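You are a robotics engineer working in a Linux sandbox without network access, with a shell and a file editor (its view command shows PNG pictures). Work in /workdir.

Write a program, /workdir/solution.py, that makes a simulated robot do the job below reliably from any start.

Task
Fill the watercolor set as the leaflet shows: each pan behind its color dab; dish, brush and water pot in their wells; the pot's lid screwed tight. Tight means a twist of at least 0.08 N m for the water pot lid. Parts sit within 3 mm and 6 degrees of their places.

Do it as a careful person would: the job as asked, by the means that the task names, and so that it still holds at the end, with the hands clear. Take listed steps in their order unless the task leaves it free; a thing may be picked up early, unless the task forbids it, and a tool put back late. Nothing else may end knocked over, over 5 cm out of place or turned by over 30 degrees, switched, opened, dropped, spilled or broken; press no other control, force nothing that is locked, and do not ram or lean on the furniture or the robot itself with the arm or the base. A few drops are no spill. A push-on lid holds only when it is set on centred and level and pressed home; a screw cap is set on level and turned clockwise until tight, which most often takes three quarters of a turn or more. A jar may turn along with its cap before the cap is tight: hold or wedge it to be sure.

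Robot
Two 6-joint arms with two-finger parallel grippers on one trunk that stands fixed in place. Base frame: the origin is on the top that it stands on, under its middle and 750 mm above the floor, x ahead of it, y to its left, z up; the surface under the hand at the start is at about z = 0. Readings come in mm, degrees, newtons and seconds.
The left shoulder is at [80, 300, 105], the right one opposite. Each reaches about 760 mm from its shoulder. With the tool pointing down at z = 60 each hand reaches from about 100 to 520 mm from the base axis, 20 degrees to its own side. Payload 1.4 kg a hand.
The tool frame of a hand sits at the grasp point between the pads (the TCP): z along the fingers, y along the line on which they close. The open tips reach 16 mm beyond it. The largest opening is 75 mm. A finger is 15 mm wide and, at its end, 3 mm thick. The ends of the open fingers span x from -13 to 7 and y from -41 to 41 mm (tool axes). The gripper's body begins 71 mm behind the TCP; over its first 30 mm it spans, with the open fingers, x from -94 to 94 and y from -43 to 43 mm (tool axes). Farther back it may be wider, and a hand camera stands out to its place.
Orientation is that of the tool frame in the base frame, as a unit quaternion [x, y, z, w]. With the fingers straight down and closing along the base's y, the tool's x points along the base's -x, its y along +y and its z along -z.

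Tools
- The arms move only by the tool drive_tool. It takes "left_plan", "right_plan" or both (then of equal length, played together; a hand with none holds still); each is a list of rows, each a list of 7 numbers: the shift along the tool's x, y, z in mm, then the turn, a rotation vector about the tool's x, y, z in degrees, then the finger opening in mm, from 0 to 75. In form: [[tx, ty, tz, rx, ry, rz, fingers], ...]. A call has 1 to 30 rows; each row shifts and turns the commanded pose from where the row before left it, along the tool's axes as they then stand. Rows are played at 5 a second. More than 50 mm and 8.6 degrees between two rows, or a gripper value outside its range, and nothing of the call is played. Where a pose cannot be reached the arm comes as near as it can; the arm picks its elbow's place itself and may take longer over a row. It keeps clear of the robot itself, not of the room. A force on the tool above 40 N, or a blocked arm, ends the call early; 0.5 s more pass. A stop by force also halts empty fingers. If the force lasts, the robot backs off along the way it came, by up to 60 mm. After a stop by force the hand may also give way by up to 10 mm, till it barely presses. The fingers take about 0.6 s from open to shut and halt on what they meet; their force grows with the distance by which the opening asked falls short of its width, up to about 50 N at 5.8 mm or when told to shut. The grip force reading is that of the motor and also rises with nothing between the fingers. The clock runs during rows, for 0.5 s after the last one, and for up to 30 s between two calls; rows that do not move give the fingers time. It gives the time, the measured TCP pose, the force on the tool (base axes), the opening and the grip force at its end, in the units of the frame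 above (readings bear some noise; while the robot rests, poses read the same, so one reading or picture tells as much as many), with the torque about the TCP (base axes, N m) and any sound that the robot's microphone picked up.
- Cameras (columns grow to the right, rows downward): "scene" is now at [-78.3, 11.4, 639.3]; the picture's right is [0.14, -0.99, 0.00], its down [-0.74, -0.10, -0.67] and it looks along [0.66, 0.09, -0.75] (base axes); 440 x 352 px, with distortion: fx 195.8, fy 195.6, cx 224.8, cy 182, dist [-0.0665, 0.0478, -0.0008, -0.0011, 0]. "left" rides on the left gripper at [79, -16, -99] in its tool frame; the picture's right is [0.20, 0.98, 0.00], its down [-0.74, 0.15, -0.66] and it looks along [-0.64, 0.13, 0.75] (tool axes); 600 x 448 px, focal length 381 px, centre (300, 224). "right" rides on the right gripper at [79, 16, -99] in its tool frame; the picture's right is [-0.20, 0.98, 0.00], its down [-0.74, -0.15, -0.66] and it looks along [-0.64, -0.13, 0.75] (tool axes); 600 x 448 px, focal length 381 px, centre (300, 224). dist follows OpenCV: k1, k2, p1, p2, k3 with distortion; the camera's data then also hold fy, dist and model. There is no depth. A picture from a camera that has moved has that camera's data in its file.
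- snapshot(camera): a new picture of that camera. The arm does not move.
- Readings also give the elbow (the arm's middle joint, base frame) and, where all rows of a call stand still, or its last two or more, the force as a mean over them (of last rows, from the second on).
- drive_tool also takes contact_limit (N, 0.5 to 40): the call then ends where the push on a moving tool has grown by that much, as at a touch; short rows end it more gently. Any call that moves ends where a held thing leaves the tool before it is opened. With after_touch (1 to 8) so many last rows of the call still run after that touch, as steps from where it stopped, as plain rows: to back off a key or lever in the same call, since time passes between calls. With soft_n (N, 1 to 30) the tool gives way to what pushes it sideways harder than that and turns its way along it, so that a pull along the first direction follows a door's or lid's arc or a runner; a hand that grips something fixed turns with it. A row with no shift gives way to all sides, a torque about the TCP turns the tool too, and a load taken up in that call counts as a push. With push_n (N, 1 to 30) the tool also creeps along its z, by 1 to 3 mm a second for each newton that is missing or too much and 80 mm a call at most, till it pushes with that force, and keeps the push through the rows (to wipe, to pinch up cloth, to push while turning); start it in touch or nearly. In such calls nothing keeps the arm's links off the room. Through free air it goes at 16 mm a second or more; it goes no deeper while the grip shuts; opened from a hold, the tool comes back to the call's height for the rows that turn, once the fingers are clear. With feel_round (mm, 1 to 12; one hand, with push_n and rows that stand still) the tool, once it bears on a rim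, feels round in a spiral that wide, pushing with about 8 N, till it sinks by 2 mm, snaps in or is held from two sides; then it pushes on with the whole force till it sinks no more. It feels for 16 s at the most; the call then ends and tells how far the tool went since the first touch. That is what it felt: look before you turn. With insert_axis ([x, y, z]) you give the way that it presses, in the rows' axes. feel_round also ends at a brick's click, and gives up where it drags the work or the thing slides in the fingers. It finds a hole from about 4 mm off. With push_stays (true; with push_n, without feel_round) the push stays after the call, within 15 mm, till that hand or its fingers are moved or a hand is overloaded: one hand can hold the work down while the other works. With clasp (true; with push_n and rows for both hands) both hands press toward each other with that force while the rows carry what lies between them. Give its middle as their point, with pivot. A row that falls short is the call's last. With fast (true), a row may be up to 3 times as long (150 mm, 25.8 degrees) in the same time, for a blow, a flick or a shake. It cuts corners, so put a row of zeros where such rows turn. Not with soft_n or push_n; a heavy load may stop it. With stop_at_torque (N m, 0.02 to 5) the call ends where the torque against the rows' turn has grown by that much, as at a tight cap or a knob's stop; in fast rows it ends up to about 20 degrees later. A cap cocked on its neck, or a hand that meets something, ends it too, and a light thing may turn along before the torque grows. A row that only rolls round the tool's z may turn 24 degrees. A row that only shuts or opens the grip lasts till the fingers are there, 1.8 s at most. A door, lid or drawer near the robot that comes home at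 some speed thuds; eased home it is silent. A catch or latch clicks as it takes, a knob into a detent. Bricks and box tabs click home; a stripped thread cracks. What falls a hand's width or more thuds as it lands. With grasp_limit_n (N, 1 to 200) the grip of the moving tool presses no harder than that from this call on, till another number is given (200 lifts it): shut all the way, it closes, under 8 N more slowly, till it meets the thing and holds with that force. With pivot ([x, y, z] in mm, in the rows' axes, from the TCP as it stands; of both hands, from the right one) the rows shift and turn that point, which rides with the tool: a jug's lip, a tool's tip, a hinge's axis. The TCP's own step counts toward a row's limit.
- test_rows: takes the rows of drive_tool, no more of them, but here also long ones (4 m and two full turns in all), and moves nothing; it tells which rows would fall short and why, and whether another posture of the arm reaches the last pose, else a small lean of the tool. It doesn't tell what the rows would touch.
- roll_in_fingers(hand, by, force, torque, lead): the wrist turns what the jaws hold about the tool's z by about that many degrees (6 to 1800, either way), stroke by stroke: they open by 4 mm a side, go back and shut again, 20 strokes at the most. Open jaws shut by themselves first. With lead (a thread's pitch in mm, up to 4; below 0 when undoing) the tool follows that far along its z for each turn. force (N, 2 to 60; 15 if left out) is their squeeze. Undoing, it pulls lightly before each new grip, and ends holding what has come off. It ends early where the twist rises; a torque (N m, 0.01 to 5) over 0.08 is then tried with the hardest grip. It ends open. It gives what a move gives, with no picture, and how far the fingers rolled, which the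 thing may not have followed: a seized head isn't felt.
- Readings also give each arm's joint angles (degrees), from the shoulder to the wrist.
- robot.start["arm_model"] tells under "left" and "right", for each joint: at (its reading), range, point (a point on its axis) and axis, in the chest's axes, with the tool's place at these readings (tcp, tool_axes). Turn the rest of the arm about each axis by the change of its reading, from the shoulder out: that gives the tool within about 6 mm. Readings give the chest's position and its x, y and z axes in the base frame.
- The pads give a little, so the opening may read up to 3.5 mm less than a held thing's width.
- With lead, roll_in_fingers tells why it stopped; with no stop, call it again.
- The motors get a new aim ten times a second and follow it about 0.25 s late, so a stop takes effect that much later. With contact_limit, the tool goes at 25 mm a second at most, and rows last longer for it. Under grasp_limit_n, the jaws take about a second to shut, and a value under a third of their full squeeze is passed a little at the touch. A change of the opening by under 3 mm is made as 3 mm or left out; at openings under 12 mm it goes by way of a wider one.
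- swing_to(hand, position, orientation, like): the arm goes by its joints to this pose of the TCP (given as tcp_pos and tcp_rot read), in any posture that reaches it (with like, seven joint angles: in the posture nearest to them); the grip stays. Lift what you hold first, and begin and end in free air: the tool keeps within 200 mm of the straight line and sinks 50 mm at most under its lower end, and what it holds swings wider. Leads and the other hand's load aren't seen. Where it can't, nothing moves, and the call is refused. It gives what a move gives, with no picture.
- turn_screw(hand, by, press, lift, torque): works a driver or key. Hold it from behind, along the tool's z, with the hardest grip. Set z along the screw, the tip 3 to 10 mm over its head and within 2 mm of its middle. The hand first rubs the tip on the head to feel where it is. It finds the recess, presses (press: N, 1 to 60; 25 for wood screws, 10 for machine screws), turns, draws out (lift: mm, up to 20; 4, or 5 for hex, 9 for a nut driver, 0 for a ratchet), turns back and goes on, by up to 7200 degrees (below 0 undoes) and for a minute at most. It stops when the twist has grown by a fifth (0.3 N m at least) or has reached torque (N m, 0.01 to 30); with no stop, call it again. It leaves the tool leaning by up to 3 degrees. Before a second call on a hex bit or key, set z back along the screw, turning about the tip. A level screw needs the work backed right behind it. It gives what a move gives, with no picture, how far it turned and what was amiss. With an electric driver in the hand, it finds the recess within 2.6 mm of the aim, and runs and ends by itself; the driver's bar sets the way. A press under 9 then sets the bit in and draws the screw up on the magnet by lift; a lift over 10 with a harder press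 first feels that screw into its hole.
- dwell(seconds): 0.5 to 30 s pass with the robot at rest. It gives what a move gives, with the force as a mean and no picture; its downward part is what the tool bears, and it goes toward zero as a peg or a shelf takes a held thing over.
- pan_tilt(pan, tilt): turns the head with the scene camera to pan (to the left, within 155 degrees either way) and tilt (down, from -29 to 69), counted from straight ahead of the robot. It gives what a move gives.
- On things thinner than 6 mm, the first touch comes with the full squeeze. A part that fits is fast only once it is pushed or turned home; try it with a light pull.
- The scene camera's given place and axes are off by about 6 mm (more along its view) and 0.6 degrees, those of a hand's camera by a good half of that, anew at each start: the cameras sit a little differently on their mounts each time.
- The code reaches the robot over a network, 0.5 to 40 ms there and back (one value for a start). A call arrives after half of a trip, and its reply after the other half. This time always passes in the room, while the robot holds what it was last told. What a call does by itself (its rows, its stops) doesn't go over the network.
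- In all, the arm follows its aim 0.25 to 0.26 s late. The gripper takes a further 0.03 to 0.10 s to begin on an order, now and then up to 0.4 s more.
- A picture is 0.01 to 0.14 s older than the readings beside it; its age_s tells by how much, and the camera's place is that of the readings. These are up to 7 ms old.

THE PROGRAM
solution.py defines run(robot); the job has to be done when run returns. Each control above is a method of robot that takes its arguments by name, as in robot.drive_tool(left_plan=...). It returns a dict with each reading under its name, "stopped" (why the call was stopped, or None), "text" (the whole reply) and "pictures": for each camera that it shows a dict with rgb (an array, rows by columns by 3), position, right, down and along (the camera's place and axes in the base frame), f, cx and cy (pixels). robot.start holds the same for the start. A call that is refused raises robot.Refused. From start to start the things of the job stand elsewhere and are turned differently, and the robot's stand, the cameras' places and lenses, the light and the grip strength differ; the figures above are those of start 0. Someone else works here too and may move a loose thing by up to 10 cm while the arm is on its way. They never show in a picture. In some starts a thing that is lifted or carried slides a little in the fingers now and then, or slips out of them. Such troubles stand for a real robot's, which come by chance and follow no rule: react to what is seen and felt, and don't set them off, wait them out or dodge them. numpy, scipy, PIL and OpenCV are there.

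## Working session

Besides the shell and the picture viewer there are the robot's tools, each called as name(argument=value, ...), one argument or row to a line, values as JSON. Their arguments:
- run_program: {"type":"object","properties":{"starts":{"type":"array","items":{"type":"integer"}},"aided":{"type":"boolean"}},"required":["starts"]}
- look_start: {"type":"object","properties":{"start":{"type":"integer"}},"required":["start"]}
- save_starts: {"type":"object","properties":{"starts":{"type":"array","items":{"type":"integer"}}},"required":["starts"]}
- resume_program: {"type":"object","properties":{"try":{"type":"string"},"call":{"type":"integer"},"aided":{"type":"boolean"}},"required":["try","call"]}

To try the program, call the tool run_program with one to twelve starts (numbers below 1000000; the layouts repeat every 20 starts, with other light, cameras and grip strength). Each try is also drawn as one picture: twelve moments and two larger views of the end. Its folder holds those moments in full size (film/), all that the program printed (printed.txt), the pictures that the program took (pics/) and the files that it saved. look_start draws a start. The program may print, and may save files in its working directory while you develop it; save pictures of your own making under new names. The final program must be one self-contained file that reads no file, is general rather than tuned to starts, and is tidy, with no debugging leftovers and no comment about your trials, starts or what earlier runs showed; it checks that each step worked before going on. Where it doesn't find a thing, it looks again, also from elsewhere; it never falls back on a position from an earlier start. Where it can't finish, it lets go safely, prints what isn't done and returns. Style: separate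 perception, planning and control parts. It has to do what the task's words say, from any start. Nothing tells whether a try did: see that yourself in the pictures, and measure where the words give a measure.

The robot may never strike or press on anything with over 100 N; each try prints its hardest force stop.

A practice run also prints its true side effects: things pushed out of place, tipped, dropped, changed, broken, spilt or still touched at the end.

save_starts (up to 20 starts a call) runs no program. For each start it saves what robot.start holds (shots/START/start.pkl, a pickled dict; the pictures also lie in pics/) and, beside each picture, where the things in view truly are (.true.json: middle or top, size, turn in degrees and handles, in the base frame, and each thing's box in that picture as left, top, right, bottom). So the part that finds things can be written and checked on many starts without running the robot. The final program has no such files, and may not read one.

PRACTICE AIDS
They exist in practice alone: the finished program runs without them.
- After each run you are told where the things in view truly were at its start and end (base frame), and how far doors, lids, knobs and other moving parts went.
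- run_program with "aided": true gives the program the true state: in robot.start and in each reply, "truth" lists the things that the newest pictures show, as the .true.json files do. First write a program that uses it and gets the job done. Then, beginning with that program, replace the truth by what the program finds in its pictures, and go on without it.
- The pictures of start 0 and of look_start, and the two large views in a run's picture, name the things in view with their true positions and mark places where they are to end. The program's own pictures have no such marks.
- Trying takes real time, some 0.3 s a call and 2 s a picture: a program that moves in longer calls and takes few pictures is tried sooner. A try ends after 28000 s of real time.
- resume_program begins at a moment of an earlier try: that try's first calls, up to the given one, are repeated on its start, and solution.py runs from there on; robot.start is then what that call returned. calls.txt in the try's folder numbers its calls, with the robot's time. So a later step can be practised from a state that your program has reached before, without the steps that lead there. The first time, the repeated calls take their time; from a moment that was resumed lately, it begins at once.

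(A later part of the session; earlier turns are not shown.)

```bash
cd /workdir; cat src/p6*.py src/p7*.py
```

```text
# ======================================================================================
# Planning
# ======================================================================================

class Block(NamedTuple):
    """An obstacle: a box about a frame's origin whose upright edges may be rounded."""
    frame: np.ndarray
    half: tuple
    rounding: float = 0.0

    @staticmethod
    def upright(middle, half, top):
        return Block(pose((*middle, 0)), (*half, top))

    @staticmethod
    def around(parts):
        return [Block(part.pose @ pose(UP * (top + bottom) / 2), (*half, (top - bottom) / 2), rounding)
                for part in parts for half, bottom, top, rounding in part.shape.tiers]

    def distances(self, points):
        beyond = np.abs((points - self.frame[:3, 3]) @ self.frame[:3, :3]) - self.half
        x, y, z = beyond[..., 0] + self.rounding, beyond[..., 1] + self.rounding, beyond[..., 2]
        level = np.hypot(x.clip(0), y.clip(0)) + np.minimum(np.maximum(x, y), 0) - self.rounding
        return np.hypot(level.clip(0), z.clip(0)) + np.minimum(np.maximum(level, z), 0)


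FLOOR = [Block(pose((0, 0, -100)), (2000, 2000, 100)), Block.upright(BOARD_MIDDLE, BOARD_HALF, BOARD_TOP),
         Block.upright((0, 0), HOLDER_HALF, HOLDER_TOP), Block.upright((0, 0), HOLDER_HALF + 8, BOARD_TOP + 9)]
RESTS = [Block.upright((REST_MIDDLE[0], side * (REST_HALF[1] - 4)), (REST_HALF[0], 4), REST_TOP) for side in (1, -1)]
LEAFLET = Block(pose((LEAFLET_FOOT, 0, 0), turn((0, LEAFLET_LEAN, 0))) @ pose((100, 0, 0)), (100, 2000, 300))
TIP = np.array([-0.5, 0.0, 14.5])  # where the fingertips press on a part, in the tool frame


def hand_points(gap):
    """Points on the outside of a hand with this opening, in the tool frame."""
    depths, *columns = np.array(FINGER_SECTIONS[::-1]).T
    points = []
    for z in (16, 11, 5, -3, -12, -30, -50):
        far, inner, outer = (np.interp(z, depths, column) for column in columns)
        xs = np.linspace(far, FINGER_NEAR_X, int((FINGER_NEAR_X - far) / (6 if z > 0 else 14)) + 2)
        points += itertools.product(xs, np.outer((1, -1), gap / 2 + np.array([inner, outer])).ravel(), [z])
    points += itertools.product(np.linspace(-94, 94, 7), (-43, -15, 15, 43), [-71])
    points += itertools.product((-125, 100), (-45, 0, 45), (-130, -200))
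    return np.array(points, float)


def load_points(shape, held):
    """Points on the outside of a part that has this pose in the tool frame."""
    shares = np.linspace(0, 1, 7 if shape is BRUSH else 2, endpoint=False)
    return place_points(held, np.vstack([shape.middle + (shape.corners - shape.middle) * (1 - share, 1, 1)
                                         for share in shares]))


def clearance(tools, points, blocks):
    """For each of a stack of tool poses, how far these points of the tool frame keep from the blocks."""
    result = np.full(len(tools), 60.0)
    span = np.linalg.norm(points, axis=1).max()
    for block in blocks:
        near = np.flatnonzero(block.distances(tools[:, :3, 3]) < (span if block is LEAFLET else 150))
        for some in np.array_split(near, 1 + len(near) // 2000):
            placed = points @ tools[some, :3, :3].transpose(0, 2, 1) + tools[some, None, :3, 3]
            result[some] = np.minimum(result[some], block.distances(placed).min(axis=1))
    return result


class Grips(NamedTuple):
    """Ways to hold a shape, by closing axis and by pitch about that axis."""
    tools: np.ndarray  # the tool's poses in the part's frame
    widths: list
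    costs: list  # for holding it off its middle

    @staticmethod
    def of(shape):
        axes = [(np.eye(4), 2 * shape.half[1])]
        if shape is BRUSH:
            axes = [(flat_pose(x, 0, 0, yaw), 2 * shape.half[1]) for x in (0, 22, -25) for yaw in (0, 180)]
        if shape is PAN:
            axes += [(flat_pose(0, 0, 0, 90), 2 * shape.half[0]), (pose(rotation=turn((90, 0, 0))), shape.height)]
        frames = [[axis @ pose(rotation=pointing_down(0, pitch)) for pitch in range(0, 360, 10)] for axis, _ in axes]
        shallow = UP * shape.grip_height - shape.middle
        tools = [[shifted(frame, shape.middle - frame[2, 2] * shallow) @ pose(-TIP) for frame in row] for row in frames]
        return Grips(np.array(tools), [width for _, width in axes], [abs(axis[0, 3]) / 30 for axis, _ in axes])


class Move(NamedTuple):
    """One pick and place: the part's poses before and after, and the tool's pose in its frame."""
    arm: "Arm"
    start: np.ndarray
    grip: np.ndarray
    width: float
    target: np.ndarray
    rest: np.ndarray  # where the part comes to rest at a stopover; None if the target is its seat


class Planner:
    HOVER, PICK_SLACK, RELEASE_SLACK = 38.0, 13.0, 5.0
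    STOPOVER_COST = 3.0
    LID_OPENING = 2 * LID.half[1] + 14

    def __init__(self, scene, arms):
        self.scene, self.arms = scene, arms

    @classmethod
    def hover(cls, tool):
        """The pose from which the hand looks at a part before it goes in to this tool pose."""
        return tool @ pose(-UP * cls.HOVER)

    def obstacles(self, arm, ignore=()):
        """What the hand has to keep clear of, besides the floor."""
        blocks = Block.around(part for part in self.scene.parts if part not in ignore) + RESTS + [LEAFLET]
        for other in self.arms:
            blocks.append(Block.upright(other.foot[:2], (40, 105), 22))
            if other is not arm:
                blocks.append(Block(other.parking @ pose((0, 0, -120)), (130, 70, 150)))
        return blocks

    def _costs(self, arm, tools, gap, blocks, lift=25, steepest=50):
        """How awkward each tool pose is for this arm, which also has to hover behind it and to lift from it."""
        shape, tools = tools.shape[:-2], tools.reshape(-1, 4, 4)
        tilts = np.degrees(np.arccos(np.clip(-tools[:, 2, 2], -1, 1)))
        usable = np.flatnonzero(tilts <= steepest + 1)
        stations = tools[usable], shifted(tools[usable], UP * lift), self.hover(tools[usable])
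        room = np.min([arm.room(station) for station in stations], axis=0)
        usable, room = usable[room > 2], room[room > 2]
        points = hand_points(gap)
        beside, below = clearance(tools[usable], points, blocks), clearance(tools[usable], points, FLOOR)
        cost = (tilts[usable] / 28) ** 2 + 2 * (1 - room / 14).clip(0) ** 2 + 3 * (1 - beside / 7).clip(0) ** 2
        costs = np.full(len(tools), np.inf)
        costs[usable] = np.where((beside > 0.4) & (below > -3.5), cost + 0.4 * (2.5 - below).clip(0), np.inf)
        return costs.reshape(shape)

    def _grip_costs(self, part, frames, seat=None):
        """Costs by frame, arm, closing axis and pitch of holding the part there, and its best turn for each."""
        grips, turns = Grips.of(part.shape), np.array(part.shape.turns)
        slack = self.RELEASE_SLACK if seat else self.PICK_SLACK
        limits = (seat.depth - seat.travel + 18, 0 if seat.shape is LID else 30) if seat else ()
        costs = np.array([[self._costs(arm, (frames[:, None] @ turns)[:, :, None] @ tools, width + slack,
                                       self.obstacles(arm, [part]), *limits) + cost
                           for tools, width, cost in zip(*grips)] for arm in self.arms]).transpose(2, 0, 1, 4, 3)
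        return costs.min(axis=-1), costs.argmin(axis=-1)

    def _stopovers(self, part):
        """Poses in which the part may be set down on free parts of the board."""
        shape, rotations = part.shape, turned_around([np.eye(3)], 15, 360 // part.shape.symmetry)
        if part.pose[2, 2] < 0.7:
            lying = [turn((0, 90, 0))] + ([turn((90, 0, 0))] if shape is PAN else [])
            rotations += turned_around(lying, 15)
        spots = np.array(list(itertools.product((-65, -15, 35, 85), (-300, -240, -190, 190, 240, 300), [20])), float)
        blocks = Block.around(other for other in self.scene.parts if other is not part) + FLOOR[2:]
        free = np.min([block.distances(spots) for block in blocks], axis=0) > np.hypot(*shape.half) + 14
        return np.array([shape.at(np.r_[spot[:2], shape.rest_height(rotation, spot)], rotation)
                         for spot in spots[free] for rotation in rotations]).reshape(-1, 4, 4)

    def move(self, part, seat, busy):
        """The first move of the cheapest way to bring a part to its seat, or None. busy is the arm in use."""
        grips, turns = Grips.of(part.shape), part.shape.turns
        sunk = np.clip(ground_height(*part.middle[:2]) + 1 - part.middle[2], 0, 4)  # a rim may stop the fingers early
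        (pick,), (pick_turns,) = self._grip_costs(part, shifted(part.pose, UP * sunk)[None])
        (place,), (place_turns,) = self._grip_costs(part, seat.landing[None], seat)
        pick = pick + np.array([0.0 if arm is busy else 0.3 for arm in self.arms])[:, None, None]
        onward = place
        stops = self._stopovers(part) if (pick + place).min() > self.STOPOVER_COST + 1 else []
        if len(stops):
            take, stop_turns = self._grip_costs(part, stops)
            slips = (0,) if part.pose[2, 2] > 0.7 else (0, 1, -1, 2, -2)  # set down askew, it rocks onto its face
            risk = np.where(stops[:, 2, 2] > 0.7, 0.4, 1.2)[:, None, None, None]
            leave = np.array([np.roll(take, -slip, axis=-1) + risk * slip ** 2 for slip in slips])
            for _ in range(3):
                values = (take + onward).min(axis=(1, 2, 3)) + self.STOPOVER_COST
                by_stop = leave + values[:, None, None, None]
                onward = np.minimum(place, by_stop.min(axis=(0, 1)))
        choice = side, axis, pitch = np.unravel_index((pick + onward).argmin(), pick.shape)
        if not np.isfinite(pick[choice] + onward[choice]):
            return None
        grip, target, rest = grips.tools[axis, pitch], seat.landing @ turns[place_turns[choice]], None
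        if onward[choice] < place[choice]:
            slip, stop = np.unravel_index(by_stop[(..., *choice)].argmin(), by_stop.shape[:2])
            pitch = (pitch + slips[slip]) % grips.tools.shape[1]
            rest = stops[stop] @ turns[stop_turns[stop, side, axis, pitch]]
            target = rest @ grips.tools[axis, pitch] @ inverse(grip)
        return Move(self.arms[side], part.pose @ turns[pick_turns[choice]], grip, grips.widths[axis], target, rest)

    def widest_opening(self, arm, tool, part, width, most):
        """The widest opening, up to most beyond the part's width, at which the fingers keep off the neighbours."""
        for slack in np.arange(most, self.RELEASE_SLACK, -2):
            gap = min(width + slack, FULL_OPENING)
            if clearance(tool[None], hand_points(gap), self.obstacles(arm, [part]))[0] > slack / 4:
                return gap
        return width + self.RELEASE_SLACK

    def route(self, arm, goal, gap):
        """Tool poses from where the hand is to goal, as low as the things in the way allow."""
        start = arm.tool
        first, last = arm.joints_for(start), arm.joints_for(goal)
        shares = np.linspace(0, 1, 2 + int(max(apart(start, goal)[0] / 20, np.abs(last - first).max() / 7)))[:, None]
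        tools = np.array([arm.tool_for(joints) for joints in first + shares * (last - first)])
        tools[0], tools[-1] = start, goal
        line = start[:3, 3] + shares * (goal[:3, 3] - start[:3, 3]) - arm.foot
        radii = np.linalg.norm(line[:, :2], axis=1, keepdims=True)
        line[:, :2] *= np.maximum(min(radii[0, 0], radii[-1, 0], 230) / radii, 1)
        tools[:, :3, 3] = line + arm.foot

        points = hand_points(max(gap, arm.gap))
        if arm.load:
            points = np.vstack([points, load_points(arm.load.shape, arm.held)])
        blocks = Block.around(self.scene.parts) + FLOOR + RESTS
        blocks += [Block.upright(part.middle[:2], (125, 125), part.corners[:, 2].max())  # it may have been moved
                   for part in self.scene.parts if ground_height(*part.middle[:2]) < HOLDER_TOP]
        lifts = np.arange(0, 100, 4.0)
        free = np.array([clearance(shifted(tools, UP * lift), points, blocks) for lift in lifts]) > 7
        heights = tools[:, 2, 3] + lifts[free.argmax(axis=0)]
        heights = np.max([np.r_[heights[1:], 0], heights, np.r_[0, heights[:-1]]], axis=0)
        tools[:, 2, 3] = np.minimum(np.maximum.accumulate(heights), np.maximum.accumulate(heights[::-1])[::-1])
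        return arm.within_reach([*tools, goal])

    def spot_for_load(self, arm):
        """A pose on the board in which the hand can set down its load as it holds it, or None."""
        frames = (self._stopovers(arm.load)[:, None] @ np.array(arm.load.shape.turns)).reshape(-1, 4, 4)
        tools = frames @ inverse(arm.held)
        costs = self._costs(arm, tools, arm.load_width() + self.PICK_SLACK, self.obstacles(arm), steepest=60)
        costs += np.abs(arm.joints_for(tools) - arm.joints_for(arm.tool)).max(axis=-1) / 100
        return frames[costs.argmin()] if np.isfinite(costs).any() else None

    def ways_in(self, arm, seat, target):
        """The corners (or edges) with which the load can dip into its seat, the easiest first."""
        ways = [(0, 1), (0, -1), (1, 0), (-1, 0)] if seat.shape.round else list(itertools.product((1, -1), repeat=2))
        ease = {}
        for signs in ways:
            tools = np.array(self.entry(seat, target, signs)) @ inverse(arm.held)
            room = arm.room(tools).min()
            beside = clearance(tools, hand_points(arm.load_width()), self.obstacles(arm) + FLOOR).min()
            if room > -1 and beside > -5:
                ease[signs] = min(room, 10) / 10 + min(beside, 2) / 4
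        return sorted(ease, key=ease.get, reverse=True)

    @staticmethod
    def brush_entry(target):
        """Poses of the brush on its way into its slot: the handle's end dips in and slides against the slot's
        end. The fingers are wider than the slot, so the brush falls the last bit."""
        end = BRUSH.half[0] * X_AXIS
        return [target @ pose((-push, 0, height) - end, turn((0, -lean, 0))) @ pose(end)
                for push, height, lean in ((-2.5, 10, 3.7), (-2.5, 1, 3.7), (4, 1, 3.7), (2.5, 0.3, 1.2))]

    @staticmethod
    def entry(seat, target, signs):
        """Poses of a part on its way into a close-fitting seat: one corner (or edge) dips in first, slides
        against the wall, and guides the rest in."""
        shape, slack, dipped = seat.shape, 2.8, seat.depth - 3.3
        low = np.r_[np.multiply(signs, shape.half), 0]
        runs = np.multiply(shape.half, 1 if shape.round else 2) - (0 if shape.round else slack)
        slopes = np.degrees(np.arctan(3.6 / runs)) * signs
        lean = np.array([-slopes[1], slopes[0], 0])

        def station(push, height, share):
            return target @ pose(low + np.r_[np.multiply(push, signs), height], turn(share * lean)) @ pose(-low)

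        return [station(-slack, seat.depth + 5, 1), station(-slack, dipped, 1), station(4.5, dipped, 1),
                station(3.5, dipped - 1.5, 0.4), station(1.5, -0.5, 0), station(0, -1.5, 0)]

    def stroke(self, arm, seat):
        """The widest run of yaws, in clockwise order, through which the hand can turn the seated lid."""
        fitting = []
        for yaw in range(180, -180, -6):
            tools = np.array([self.lid_grip(seat, yaw, height) for height in (0, seat.travel + 4)])
            fitting.append((yaw, arm.room(tools).min() > 3 and abs(arm.joints_for(tools[0])[5]) < 80
                            and clearance(tools, hand_points(FULL_OPENING), [LEAFLET]).min() > 10))
        runs = [[yaw for yaw, _ in run] for fits, run in itertools.groupby(fitting, lambda pair: pair[1]) if fits]
        return max(runs, key=len, default=[])

    @staticmethod
    def lid_grip(seat, yaw, height):
        return pose(seat.goal[:3, 3] + UP * (LID.grip_height + height), pointing_down(yaw)) @ pose(-TIP)


class Lookouts:
    """The poses from which an arm can look at the work area, and the cells that each of them shows."""
    GAP = 30.0
    CELLS = np.array(list(itertools.product(np.arange(-185, 150, 20), np.arange(-520, 521, 20), [Ground.LEVEL])))
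    ON_HOLDER = (np.abs(CELLS[:, :2]) < HOLDER_HALF).all(axis=1)
    LIKELIHOOD = np.where((np.abs(CELLS[:, :2] - BOARD_MIDDLE) < BOARD_HALF).all(axis=1), 1.0, 0.4)

    def __init__(self, arm, planner):
        tools = []
        for x, y, z in itertools.product(range(-140, 141, 35), range(-480, 481, 40), (100, 125)):
            heading = np.degrees(np.arctan2(y - arm.foot[1], x - arm.foot[0]))
            tools += [pose((x, y, z), pointing_down(heading + yaw, pitch))
                      for yaw in (-50, 0, 50) for pitch in ((-20, -8, 5) if z == 100 else (0, 15))]
        tools = np.array(tools)
        tools = tools[arm.room(tools) > 8]
        self.tools = tools[clearance(tools, hand_points(self.GAP), planner.obstacles(arm)) > 30]
        self.arm, self.joints = arm, arm.joints_for(self.tools)

        lens = Picture(arm.lens, arm.mount)
        clear = np.zeros(lens.size[::-1], np.uint8)
        clear[1:lens.LAST_ROW, 1:-1] = 1
        for piece in hand_pieces(self.GAP):
            cv2.fillConvexPoly(clear, cv2.convexHull(lens.project(piece).clip(-999, 1999).astype(np.int32)), 0)
        margins = cv2.distanceTransform(clear, cv2.DIST_L2, 3)
        local = (self.CELLS - self.tools[:, None, :3, 3]) @ self.tools[:, :3, :3]
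        ranges = np.linalg.norm(local - lens.eye, axis=-1)
        free_around = sample(margins, lens.project(local).clip(-5, 999))[..., 0] * ranges / lens.focal
        self.shows = (free_around > 24) & (ranges < 285)
        self.nearness = 200 / ranges

    @classmethod
    def near(cls, place, radius):
        """Weights that fall off with a cell's distance from this place."""
        return np.exp(-(np.linalg.norm(cls.CELLS[:, :2] - place[:2], axis=1) / radius) ** 2)

    def around_holder(self, count):
        """High lookouts that show much of the holder, each in a posture unlike those before."""
        shown = (self.shows @ self.ON_HOLDER.astype(float)) * (self.tools[:, 2, 3] > 110)
        chosen, good = [shown.argmax()], np.flatnonzero(shown > 0.6 * shown.max())
        while len(chosen) < count:
            unlike = np.linalg.norm(self.joints[good, None] - self.joints[chosen], axis=2).min(axis=1)
            chosen.append(good[(unlike * shown[good]).argmax()])
        return chosen

    def worths(self, weights, tried):
        """How much weight each lookout shows, less for a far view, a long way and one like those tried."""
        ways = np.abs(self.joints - self.arm.joints_for(self.arm.tool)).max(axis=1)
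        fresh = (np.linalg.norm(self.tools[:, None, :3, 3] - self.tools[tried, :3, 3], axis=2) > 60).all(axis=1)
        return (self.shows * self.nearness) @ weights * fresh / (1 + ways / 200)


# ======================================================================================
# Control: one arm
# ======================================================================================

class Setback(Exception):
    """A step did not work; the job looks at the scene again and goes on from there."""


class Arm:
    """Drives one arm by true tool poses in the set frame, and takes calibrated pictures with its camera."""

    def __init__(self, robot, hand, base):
        self.robot, self.hand = robot, hand
        self.chain = Chain(robot.start["arm_model"][hand], np.array(robot.start["chest position"]))
        self.calibration = Calibration(self.chain, base)
        self._read(robot.start)
        self.aim, self.opening = self.reading, self.gap
        self.load, self.held = None, None  # the part in the fingers, and its pose in the tool frame
        self.lens = robot.start["pictures"][hand]
        axes = Rotation.from_matrix(np.array([self.lens[name] for name in ("right", "down", "along")]).T).as_matrix()
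        self.mount = inverse(self.reading) @ pose(self.lens["position"], axes)
        self.board_color = np.array([90.0, 100.0, 95.0])
        self.foot = place_points(base, self.chain.foot * (1, 1, 0))
        side = np.sign(self.chain.foot[1])
        outward = side * np.degrees(np.arcsin(np.clip((300 - side * self.foot[1]) / 220, 0.1, 0.9)))
        self.parking = flat_pose(*self.foot, outward) @ pose((220, 0, 130), pointing_down(0, 5))
        inward = np.degrees(np.arctan2(-self.foot[1], -self.foot[0])) / 2
        self._midway = flat_pose(*self.foot, inward) @ pose((330, 0, 55), pointing_down(inward / -2, 5))
        self.fixes = 0  # how many pictures have calibrated the arm
        self.barred = []  # tool poses that have not worked
        self._base, self._errors = base, 0.0
        self._fell_short = False

    def _read(self, reply):
        hand = self.hand
        self.reading = pose(reply[f"{hand}_tcp_pos"], Rotation.from_quat(reply[f"{hand}_tcp_rot"]).as_matrix())
        self.gap = reply[f"{hand}_finger_gap"]

    @property
    def tool(self):
        return self.calibration.true_pose(self.reading)

    @property
    def yaw(self):
        return np.degrees(np.arctan2(-self.tool[1, 0], -self.tool[0, 0]))

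    def room(self, tools):
        """By about how many degrees each of a stack of tool poses keeps within the arm's reach."""
        room = self.chain.solve(inverse(self._base) @ tools, self._errors)[1]
        for barred in self.barred:
            distances = np.linalg.norm(tools[..., :3, 3] - barred[:3, 3], axis=-1)
            chords = np.linalg.norm(tools[..., :3, :3] - barred[:3, :3], axis=(-2, -1))
            room = np.minimum(room, distances / 2 + 25 * chords - 8)
        return room

    def within_reach(self, tools):
        """These tool poses, each shifted and tilted a little where that brings it within reach."""
        tools, steps = np.array(tools), np.diag([4, 4, 0, 1.5, 1.5, 0])
        for _ in range(15):
            for index in np.flatnonzero(self.room(tools) < 1):
                options = np.array([nudged(tools[index], step) for step in (*steps, *-steps)])
                tools[index] = options[self.room(options).argmax()]
        return tools

    def joints_for(self, tools):
        return self.chain.solve(inverse(self._base) @ tools, self._errors)[0]

    def tool_for(self, joints):
        return self._base @ self.chain.forward(joints + self._errors)[0]

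    def drive(self, aims, opening=None, step=30.0, swing=8.0, **options):
        """Commands the arm through these readings and lets it come to rest; tells whether it got through."""
        self.opening = float(np.clip(self.opening if opening is None else opening, 0, FULL_OPENING))
        rows, before = [], self.reading
        for aim in aims:
            twist = twist_between(self.aim, aim)
            count = int(np.ceil(max(np.linalg.norm(twist[:3]) / step, np.linalg.norm(twist[3:]) / swing, 0.01)))
            for _ in range(count):
                axes = self.aim[:3, :3]
                rows.append([*map(float, np.r_[twist[:3] @ axes, twist[3:] @ axes] / count), self.opening])
                self.aim = nudged(self.aim, twist / count)
        rows.append([0.0] * 6 + [self.opening])
        for some in np.array_split(rows, int(np.ceil(len(rows) / 30))):
            reply = self.robot.drive_tool(**{f"{self.hand}_plan": some.tolist()}, **options)
            self._read(reply)
            self._fell_short = "out of reach" in reply["text"]
            if reply["stopped"] or self._fell_short:
                self.aim = self.reading
                break
        self.calibration.moved(apart(before, self.reading)[0] + 3 * apart(before, self.reading)[1])
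        return not reply["stopped"]

    def follow(self, tools, opening=None, **options):
        """Moves the tool through these true poses; tells whether nothing stopped it."""
        free = self.drive([self.calibration.reading_for(tool) for tool in tools], opening, **options)
        if self.load and not self.has_load():
            raise Setback(f"the {self.load.shape.name} has slipped out of the fingers")
        if self._fell_short and np.any(np.greater(apart(self.tool, tools[-1]), 4)):
            self.barred.append(tools[-1])
            raise Setback(f"the {self.hand} arm cannot reach there")
        return free

    def trust_reading(self, share):
        """Takes this share of the present lag for lasting, so that later commands make up for it."""
        self.aim = nudged(self.aim, share * twist_between(self.aim, self.reading))

    def settle(self, tool, distance=1.2, angle=0.8, **options):
        """Corrects the soft arm's lag until the tool is this near to the pose."""
        for _ in range(3):
            if np.all(np.less(apart(self.tool, tool), (distance, angle))):
                break
            if apart(self.aim, self.calibration.reading_for(tool))[0] < 0.1:
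                self.trust_reading(0.7)
            if not self.follow([tool], **options):
                break

    def ease_load(self, frames):
        """Brings the load exactly to the first of these poses, then slowly through the others."""
        first, *others = np.array(frames) @ inverse(self.held)
        self.settle(first)
        self.follow(others, step=2.5, swing=3.0)

    def grip(self, force):
        self.drive([], 0, grasp_limit_n=force)

    def snapshot(self):
        return self.robot.snapshot(camera=self.hand)["pictures"][self.hand]

    def calibrate_mount(self):
        """Finds the camera's place on the hand from the fingers' outlines at several openings."""
        shots = [(self.lens, self.robot.start[f"{self.hand}_finger_gap"])]
        for opening in (70, 50, Lookouts.GAP):
            self.drive([], opening)
            shots.append((self.snapshot(), self.gap))
        self.mount = find_mount(shots, self.mount)

    def picture(self, solids):
        """A picture with its true camera pose, and whether that agrees with the landmarks not hidden by the solids."""
        tool = self.tool
        picture = Picture(self.snapshot(), tool @ self.mount)

        def block_with_hand(load_too):
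            pieces = [(piece, 1.2) for piece in hand_pieces(self.load_width() if self.load else self.gap)]
            if self.load and load_too:
                pieces.append((place_points(self.held, self.load.shape.corners), 3.0))
            picture.blockers = [Solid(place_points(tool, corners), margin) for corners, margin in pieces]

        block_with_hand(True)
        fit = locate(picture, self.calibration.doubt(self.reading), solids)
        located = fit.support > 0.68 and fit.count >= 25 if self.fixes > 2 else fit.support > 0.78 and fit.count >= 120
        if located:
            self.fixes += 1
            self.calibration.learn(self.reading, inverse(fit.pose) @ tool, fit.information)
            self._base, self._errors = self.calibration.simplified(self._midway)
            tool = inverse(fit.pose) @ tool
            picture.camera = tool @ self.mount
        block_with_hand(False)
        return picture, located or (self.fixes > 2 and (fit.count < 40 or fit.support > 0.55))

    def measure_load(self, picture):
        """Finds how the load lies in the fingers; it can slide along their faces and turn between them."""
        shape, tool = self.load.shape, picture.camera @ inverse(self.mount)
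        axes = np.kron(np.eye(2), tool[:3, :3])
        fast, slid = (fit_part(picture, shape, tool @ self.held, axes @ deviations @ axes.T, reaches)
                      for deviations, reaches in ((spread([0.25] * 3, [0.5] * 3), (4, 2)),
                                                  (spread([3, 0.8, 3], [1.5, 8, 2]), (16, 12, 8, 4, 2))))
        fit = fast if fast.support > slid.support - 0.04 else slid
        if fit.support > 0.6:
            self.held = inverse(tool) @ fit.pose

    def has_load(self):
        return self.load is not None and self.gap > max(self.load_width() - 6, 3)

    @property
    def load_pose(self):
        return self.tool @ self.held

    def load_width(self):
        return np.ptp(place_points(self.held, self.load.shape.corners)[:, 1])
```

```bash
cd /workdir; cat src/p0*.py src/p5*.py
```

```text
"""Fill the watercolor set: pans, brush, dish, water pot and the pot's lid.

All work is done in the *set frame*: its origin lies on the table under the middle of the wooden
holder, x points away from the robot, y to the left and z up. Lengths are in mm, angles in degrees.
The arms' readings are several degrees off, so each hand camera picture of the holder or the board
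also calibrates its arm.
"""
import itertools
from dataclasses import dataclass, field
from typing import NamedTuple

import cv2
import numpy as np
from scipy.ndimage import gaussian_filter1d
from scipy.optimize import linear_sum_assignment
from scipy.spatial import ConvexHull
from scipy.spatial.transform import Rotation

# ======================================================================================
# Dimensions of the set and of the hand
# ======================================================================================

BOARD_MIDDLE, BOARD_HALF, BOARD_TOP, BOARD_RIM = np.array([20.0, 0.0]), np.array([135.0, 440.0]), 12.0, 6.1
REST_MIDDLE, REST_HALF, REST_FLOOR, REST_TOP = (124.5, 0.0), (8.5, 39.0), 19.0, 25.0  # the brush's two rests
HOLDER_HALF, HOLDER_TOP = np.array([70.0, 135.0]), 30.0
PAN_WELLS = [(x, 112.0 - 29.0 * k) for x in (46.0, -6.0) for k in range(6)]  # in the leaflet's order
PAN_WELL_HALF = (16.33, 11.33)
DAB_OFFSET, DAB_HALF = -22.5, (4.0, 9.8)
BRUSH_WELL, BRUSH_WELL_HALF = (-51.9, 40.0), (4.35, 71.5)
DISH_WELL, DISH_WELL_RADIUS = (-29.9, -94.1), 26.4
POT_WELL, POT_WELL_HALF = (38.1, -98.1), (18.33, 18.33)
PAN_WELL_DEPTH, BRUSH_WELL_DEPTH, DISH_WELL_DEPTH, POT_WELL_DEPTH = 6.0, 4.7, 5.0, 12.0
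LID_DEPTH, LID_TRAVEL, LID_LEAD = 8.0, 4.3, 3.0  # how far the tight lid reaches down the neck, and how far it screws
LEAFLET_FOOT, LEAFLET_LEAN = 166.0, 24.0

FULL_OPENING = 75.0
# A finger's outline as its camera sees it (tool axes; y counts outward from the jaw's face).
FINGER_OUTLINE = np.array([[6.03, 22.35, -48.0], [5.74, 7.61, -12.24], [5.68, 2.69, 15.58],
                           [4.39, 0.25, 16.03], [-7.62, -0.35, 13.05], [-68.0, 3.08, -55.0]])
# A finger's cross-sections: z, far x, inner y, outer y.
FINGER_SECTIONS = [(16.0, -6.5, 0.0, 2.7), (-12.0, -30.0, 1.0, 7.6), (-50.0, -64.0, 3.0, 23.0),
                   (-66.0, -76.0, 3.5, 25.0)]
FINGER_NEAR_X = 6.0
BODY_NEAR_X, BODY_FRONT = 10.0, -67.0  # the edge of the gripper's body that hides most from the camera


# ======================================================================================
# Geometry
# ======================================================================================

X_AXIS, Y_AXIS, UP = np.eye(3)


def turn(vector):
    """Rotation matrix of a rotation vector in degrees."""
    return cv2.Rodrigues(np.radians(np.asarray(vector, float)))[0]


def turn_vector(matrix):
    return np.degrees(Rotation.from_matrix(matrix).as_rotvec())


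def pose(position=(0, 0, 0), rotation=None):
    result = np.eye(4)
    result[:3, 3] = position
    if rotation is not None:
        result[:3, :3] = rotation
    return result


def flat_pose(x, y, z, yaw=0.0):
    return pose((x, y, z), turn((0, 0, yaw)))


def inverse(frame):
    return np.linalg.inv(frame)


def place_points(frame, points):
    return np.asarray(points, float) @ frame[:3, :3].T + frame[:3, 3]


def shifted(frame, shift):
    """The frame (or stack of frames) moved along the outer axes."""
    result = np.array(frame)
    result[..., :3, 3] += shift
    return result


def nudged(frame, twist):
    """The frame shifted by twist[:3] and turned about its own origin by twist[3:] (outer axes)."""
    return pose(frame[:3, 3] + twist[:3], turn(twist[3:]) @ frame[:3, :3])


def twist_between(start, end):
    """The twist for which nudged(start, twist) is end."""
    return np.r_[end[:3, 3] - start[:3, 3], turn_vector(end[:3, :3] @ start[:3, :3].T)]


def apart(first, second):
    """Distance and angle between two poses."""
    twist = twist_between(first, second)
    return np.linalg.norm(twist[:3]), np.linalg.norm(twist[3:])


def unit(vector):
    vector = np.asarray(vector, float)
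    return vector / np.maximum(np.linalg.norm(vector, axis=-1, keepdims=True), 1e-9)


def angle_between(first, second):
    return np.degrees(np.arccos(np.clip(unit(first) @ unit(second), -1, 1)))


def pointing_down(yaw, pitch=0.0, roll=0.0):
    """Tool rotation with the fingers down, the camera looking toward yaw, the fingers pitched that way."""
    return turn((0, 0, yaw)) @ turn((0, -pitch, 0)) @ turn((roll, 0, 0)) @ np.diag([-1.0, 1.0, -1.0])


def spread(*deviations):
    """Covariance of independent values with these standard deviations."""
    return np.diag(np.square(np.concatenate([np.atleast_1d(d) for d in deviations]).astype(float)))


def box_corners(half, bottom, top):
    return np.array(list(itertools.product((-half[0], half[0]), (-half[1], half[1]), (bottom, top))), float)


def cylinder_corners(radius, bottom, top):
    angles = np.radians(np.arange(0, 360, 22.5))
    return np.array([(radius * np.cos(a), radius * np.sin(a), z) for a in angles for z in (bottom, top)])


def hand_pieces(gap):
    """Corners of the convex pieces of a hand that its own camera sees, in the tool frame."""
    pieces = [box_corners((BODY_NEAR_X, 50), -100, BODY_FRONT)]
    for side in (1, -1):
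        rings = [[(x, side * (gap / 2 + y), z) for x in (FINGER_NEAR_X, far) for y in (inner, outer)]
                 for z, far, inner, outer in FINGER_SECTIONS]
        pieces += [np.array(lower + upper) for lower, upper in zip(rings, rings[1:])]
    return pieces


def ground_height(x, y):
    """Height of what a part would rest on at these places."""
    tops = ((BOARD_MIDDLE, BOARD_HALF, BOARD_TOP), ((0, 0), HOLDER_HALF, HOLDER_TOP),
            (REST_MIDDLE, (3, REST_HALF[1]), REST_FLOOR))
    return np.max([top * ((np.abs(x - middle[0]) < half[0]) & (np.abs(y - middle[1]) < half[1]))
                   for middle, half, top in tops], axis=0)


def in_a_well(points):
    """Which of these points lie under the holder's top in one of the wider wells, give or take 2 mm."""
    wells = [(middle, PAN_WELL_HALF, PAN_WELL_DEPTH) for middle in PAN_WELLS]
    wells += [(DISH_WELL, (DISH_WELL_RADIUS,) * 2, DISH_WELL_DEPTH), (POT_WELL, POT_WELL_HALF, POT_WELL_DEPTH)]
    return np.any([(np.abs(points - (*middle, HOLDER_TOP)) < np.r_[half, depth] + 2).all(axis=1)
                   for middle, half, depth in wells], axis=0) & (points[:, 2] < HOLDER_TOP)



# ======================================================================================
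# Perception: what lies where
# ======================================================================================

class Tone:
    """A color that is averaged over pictures; close and steep views count most."""

    def __init__(self):
        self.total, self.weight = np.zeros(3), 0.0

    def add(self, ground, frame, half):
        tone = ground.paint(frame, half)
        if tone is not None:
            view = (ground.picture.eye - frame[:3, 3]) / 200
            weight = (view @ frame[:3, 2] / (view @ view)) ** 4
            self.total, self.weight = self.total + weight * tone, self.weight + weight

    def differs_from(self, other):
        if not (self.weight and other.weight):
            return 1.0
        first, second = (np.exp(0.7 * tone.total / tone.weight) for tone in (self, other))
        change = first / first.mean() - second / second.mean()
        return float(np.hypot(np.linalg.norm(change), 0.7 * np.log(first.mean() / second.mean())))


@dataclass(eq=False)
class Part:
    shape: Shape
    pose: np.ndarray
    range: float = np.inf  # from how far a picture has confirmed the pose
    proven: bool = False   # whether more than one picture has shown the part
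    paint: Tone = field(default_factory=Tone)

    @property
    def confirmed(self):
        return self.range < np.inf

    @property
    def middle(self):
        return place_points(self.pose, self.shape.middle)

    @property
    def corners(self):
        return place_points(self.pose, self.shape.corners)


@dataclass(eq=False)
class Seat:
    """Where a part belongs, and how deep it sinks in there."""
    name: str
    shape: Shape
    goal: np.ndarray
    depth: float
    travel: float = 0.0  # how much of the depth it has to be screwed down
    base: "Seat" = None  # the seat that has to be filled first
    dab: Tone = field(default_factory=Tone)

    @property
    def landing(self):
        return shifted(self.goal, UP * self.travel)

    def holds(self, frame):
        distance, angle = self.shape.apart(frame, self.goal)
        return distance < 2.3 and angle < 4.0

    def bears(self, frame):
        """Whether a part with this pose rests on the seat, be it screwed down or not."""
        offset = place_points(frame, self.shape.middle) - place_points(self.landing, self.shape.middle)
        level = self.shape.apart(frame, self.goal)[1] < 6
        return level and np.hypot(*offset[:2]) < 3 and -self.travel - 3 < offset[2] < 2.5


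def make_seats():
    """The seats in the leaflet's order."""
    def well(name, shape, middle, depth, yaw=0):
        return Seat(name, shape, flat_pose(*middle, HOLDER_TOP - depth, yaw), depth)

    seats = [well(f"pan {k % 6 + 1} of the {('back', 'front')[k // 6]} row", PAN, middle, PAN_WELL_DEPTH)
             for k, middle in enumerate(PAN_WELLS)]
    seats += [well("dish", DISH, DISH_WELL, DISH_WELL_DEPTH), well("brush", BRUSH, BRUSH_WELL, BRUSH_WELL_DEPTH, -90),
              well("water pot", POT, POT_WELL, POT_WELL_DEPTH)]
    pot = seats[-1]
    return seats + [Seat("lid", LID, shifted(pot.goal, UP * (POT.height - LID_DEPTH)), LID_DEPTH, LID_TRAVEL, pot)]


class Scene:
    """The parts that lie about or sit in their seats, as last seen."""
    SURE_RANGE = 270  # a part that is in full view this near is either recognized or gone

    def __init__(self):
        self.seats = make_seats()
        self.parts = []
        self.carried = []
        self.lost = []  # places where a part was last known to be
        self.mislaid = set()  # the shapes of the parts that have been lost

    def all_of(self, shape):
        return [part for part in self.parts + self.carried if part.shape is shape]

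    def is_missing(self, shape):
        return len(self.all_of(shape)) < sum(seat.shape is shape for seat in self.seats)

    def forget(self, part):
        self.parts.remove(part)
        if part.proven:
            self.lost.append(part.middle)
            self.mislaid.add(part.shape)

    def take(self, part):
        self.parts.remove(part)
        self.carried.append(part)

    def put(self, part, expected):
        self.carried.remove(part)
        self.parts.append(part)
        part.pose, part.range = expected, np.inf

    def part_for(self, seat):
        """The part that belongs in this seat, or None if it hasn't been found."""
        parts = self.all_of(seat.shape)
        if seat.shape is not PAN or not parts:
            return min(parts, key=lambda part: np.linalg.norm(part.middle), default=None)
        seats = [other for other in self.seats if other.shape is PAN]
        differences = np.array([[other.dab.differs_from(part.paint) for part in parts] for other in seats])
        costs = np.log1p((differences / 0.15) ** 2)  # one misread color must not unsettle the others
        return {seats[i]: parts[j] for i, j in zip(*linear_sum_assignment(costs))}.get(seat)

    def seat_for(self, part):
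        return max(self.seats, key=lambda seat: (self.part_for(seat) is part, seat.shape is part.shape))

    def is_filled(self, seat):
        part = self.part_for(seat)
        return part is not None and part.confirmed and seat.holds(part.pose)

    def in_the_way(self, seat, part):
        """Another part that lies on the seat, or None."""
        middle, reach = seat.goal[:3, 3], np.abs(seat.goal[:2, :2] @ seat.shape.half) + 1
        for other in self.parts:
            points = np.vstack([other.corners + share * (other.middle - other.corners) for share in (0.15, 0.5, 1)])
            over = (np.abs(points - middle)[:, :2] < reach).all(axis=1) & (points[:, 2] > middle[2])
            if other is not part and over.any() and not self.seat_for(other).holds(other.pose):
                return other
        return None

    def solids(self, margin):
        return [HOLDER_SOLID] + [Solid(part.corners, margin) for part in self.parts]

    def observe(self, ground):
        """Brings the known parts up to date with a picture, and takes in those that are new in it."""
        eye, confirmed = ground.picture.eye, list(self.carried)
        for part in sorted(self.parts, key=lambda part: np.linalg.norm(part.middle - eye)):
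            if self._check(ground, part):
                confirmed.append(part)
            if part in self.parts:
                ground.hide(part.corners)
        for shape in (POT, DISH, LID, PAN, BRUSH):
            for found in ground.search(shape, shape in self.mislaid and self.is_missing(shape)):
                part = Part(shape, found)
                self._read_paint(ground, part)
                unseen = [other for other in self.all_of(shape) if other not in confirmed]
                if unseen and not self.is_missing(shape):  # the one most like it may have been moved here
                    min(unseen, key=lambda other: other.paint.differs_from(part.paint)).range = np.inf
                self.parts.append(part)
                confirmed.append(part)
        for seat in self.seats:
            if seat.shape is PAN:
                seat.dab.add(ground, shifted(seat.goal, (DAB_OFFSET, 0, seat.depth)), np.multiply(DAB_HALF, 0.6))

    def _check(self, ground, part):
        """Measures a known part anew if the picture shows it well; forgets it if it is gone."""
        picture, shape = ground.picture, part.shape
        distance = np.linalg.norm(part.middle - picture.eye)
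        points = shape.edges_at(part.pose, picture.eye).points
        points = points[points[:, 2] > ground_height(*part.middle[:2]) - 1]
        share = picture.shows(points).mean() if len(points) and distance < Ground.RANGE else 0
        if share < 0.6:
            return False
        distance *= 2 if unit(picture.eye - part.middle)[2] < Ground.GRAZING else 1
        found = self._seated(ground, shape, part.pose)
        if found is None:
            fit = fit_resting(picture, shape, part.pose)
            if fit.support > 0.45:
                fit = shape.right_way_up(picture, fit)
            if not ground.bears_out(shape, fit, part.pose):
                plain_view = share > 0.75 and distance < min(self.SURE_RANGE, part.range + 80)
                if plain_view and not (fit.support > 0.55 and ground.has_tint(shape, fit.pose)):
                    self.forget(part)
                return False
            found = fit.pose
        if distance < part.range + 30:
            part.pose, part.range = found, distance
        self._read_paint(ground, part)
        part.proven = True
        return True

    def _seated(self, ground, shape, frame):
        """The part's pose if the picture shows it in the seat near this pose, else None."""
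        for seat in self.seats:
            if seat.shape is shape and shape.apart(frame, seat.goal)[0] < 12:
                goal = shape.nearest_turn(seat.goal, frame)
                fit = fit_part(ground.picture, shape, goal, shape.play, (10, 6, 3, 2)[shape is not BRUSH:])
                plain = fit.support > 0.7 and fit.count > 20 and ground.has_tint(shape, goal)
                if plain and not shape.is_flipped(ground.picture, fit.pose):
                    if seat.holds(fit.pose):
                        return goal
                    if shape is BRUSH:
                        return fit.pose
        return None

    @staticmethod
    def _read_paint(ground, part):
        if part.shape is PAN:
            part.paint.add(ground, part.pose @ pose(UP * PAN.height), (11, 6.5))
```

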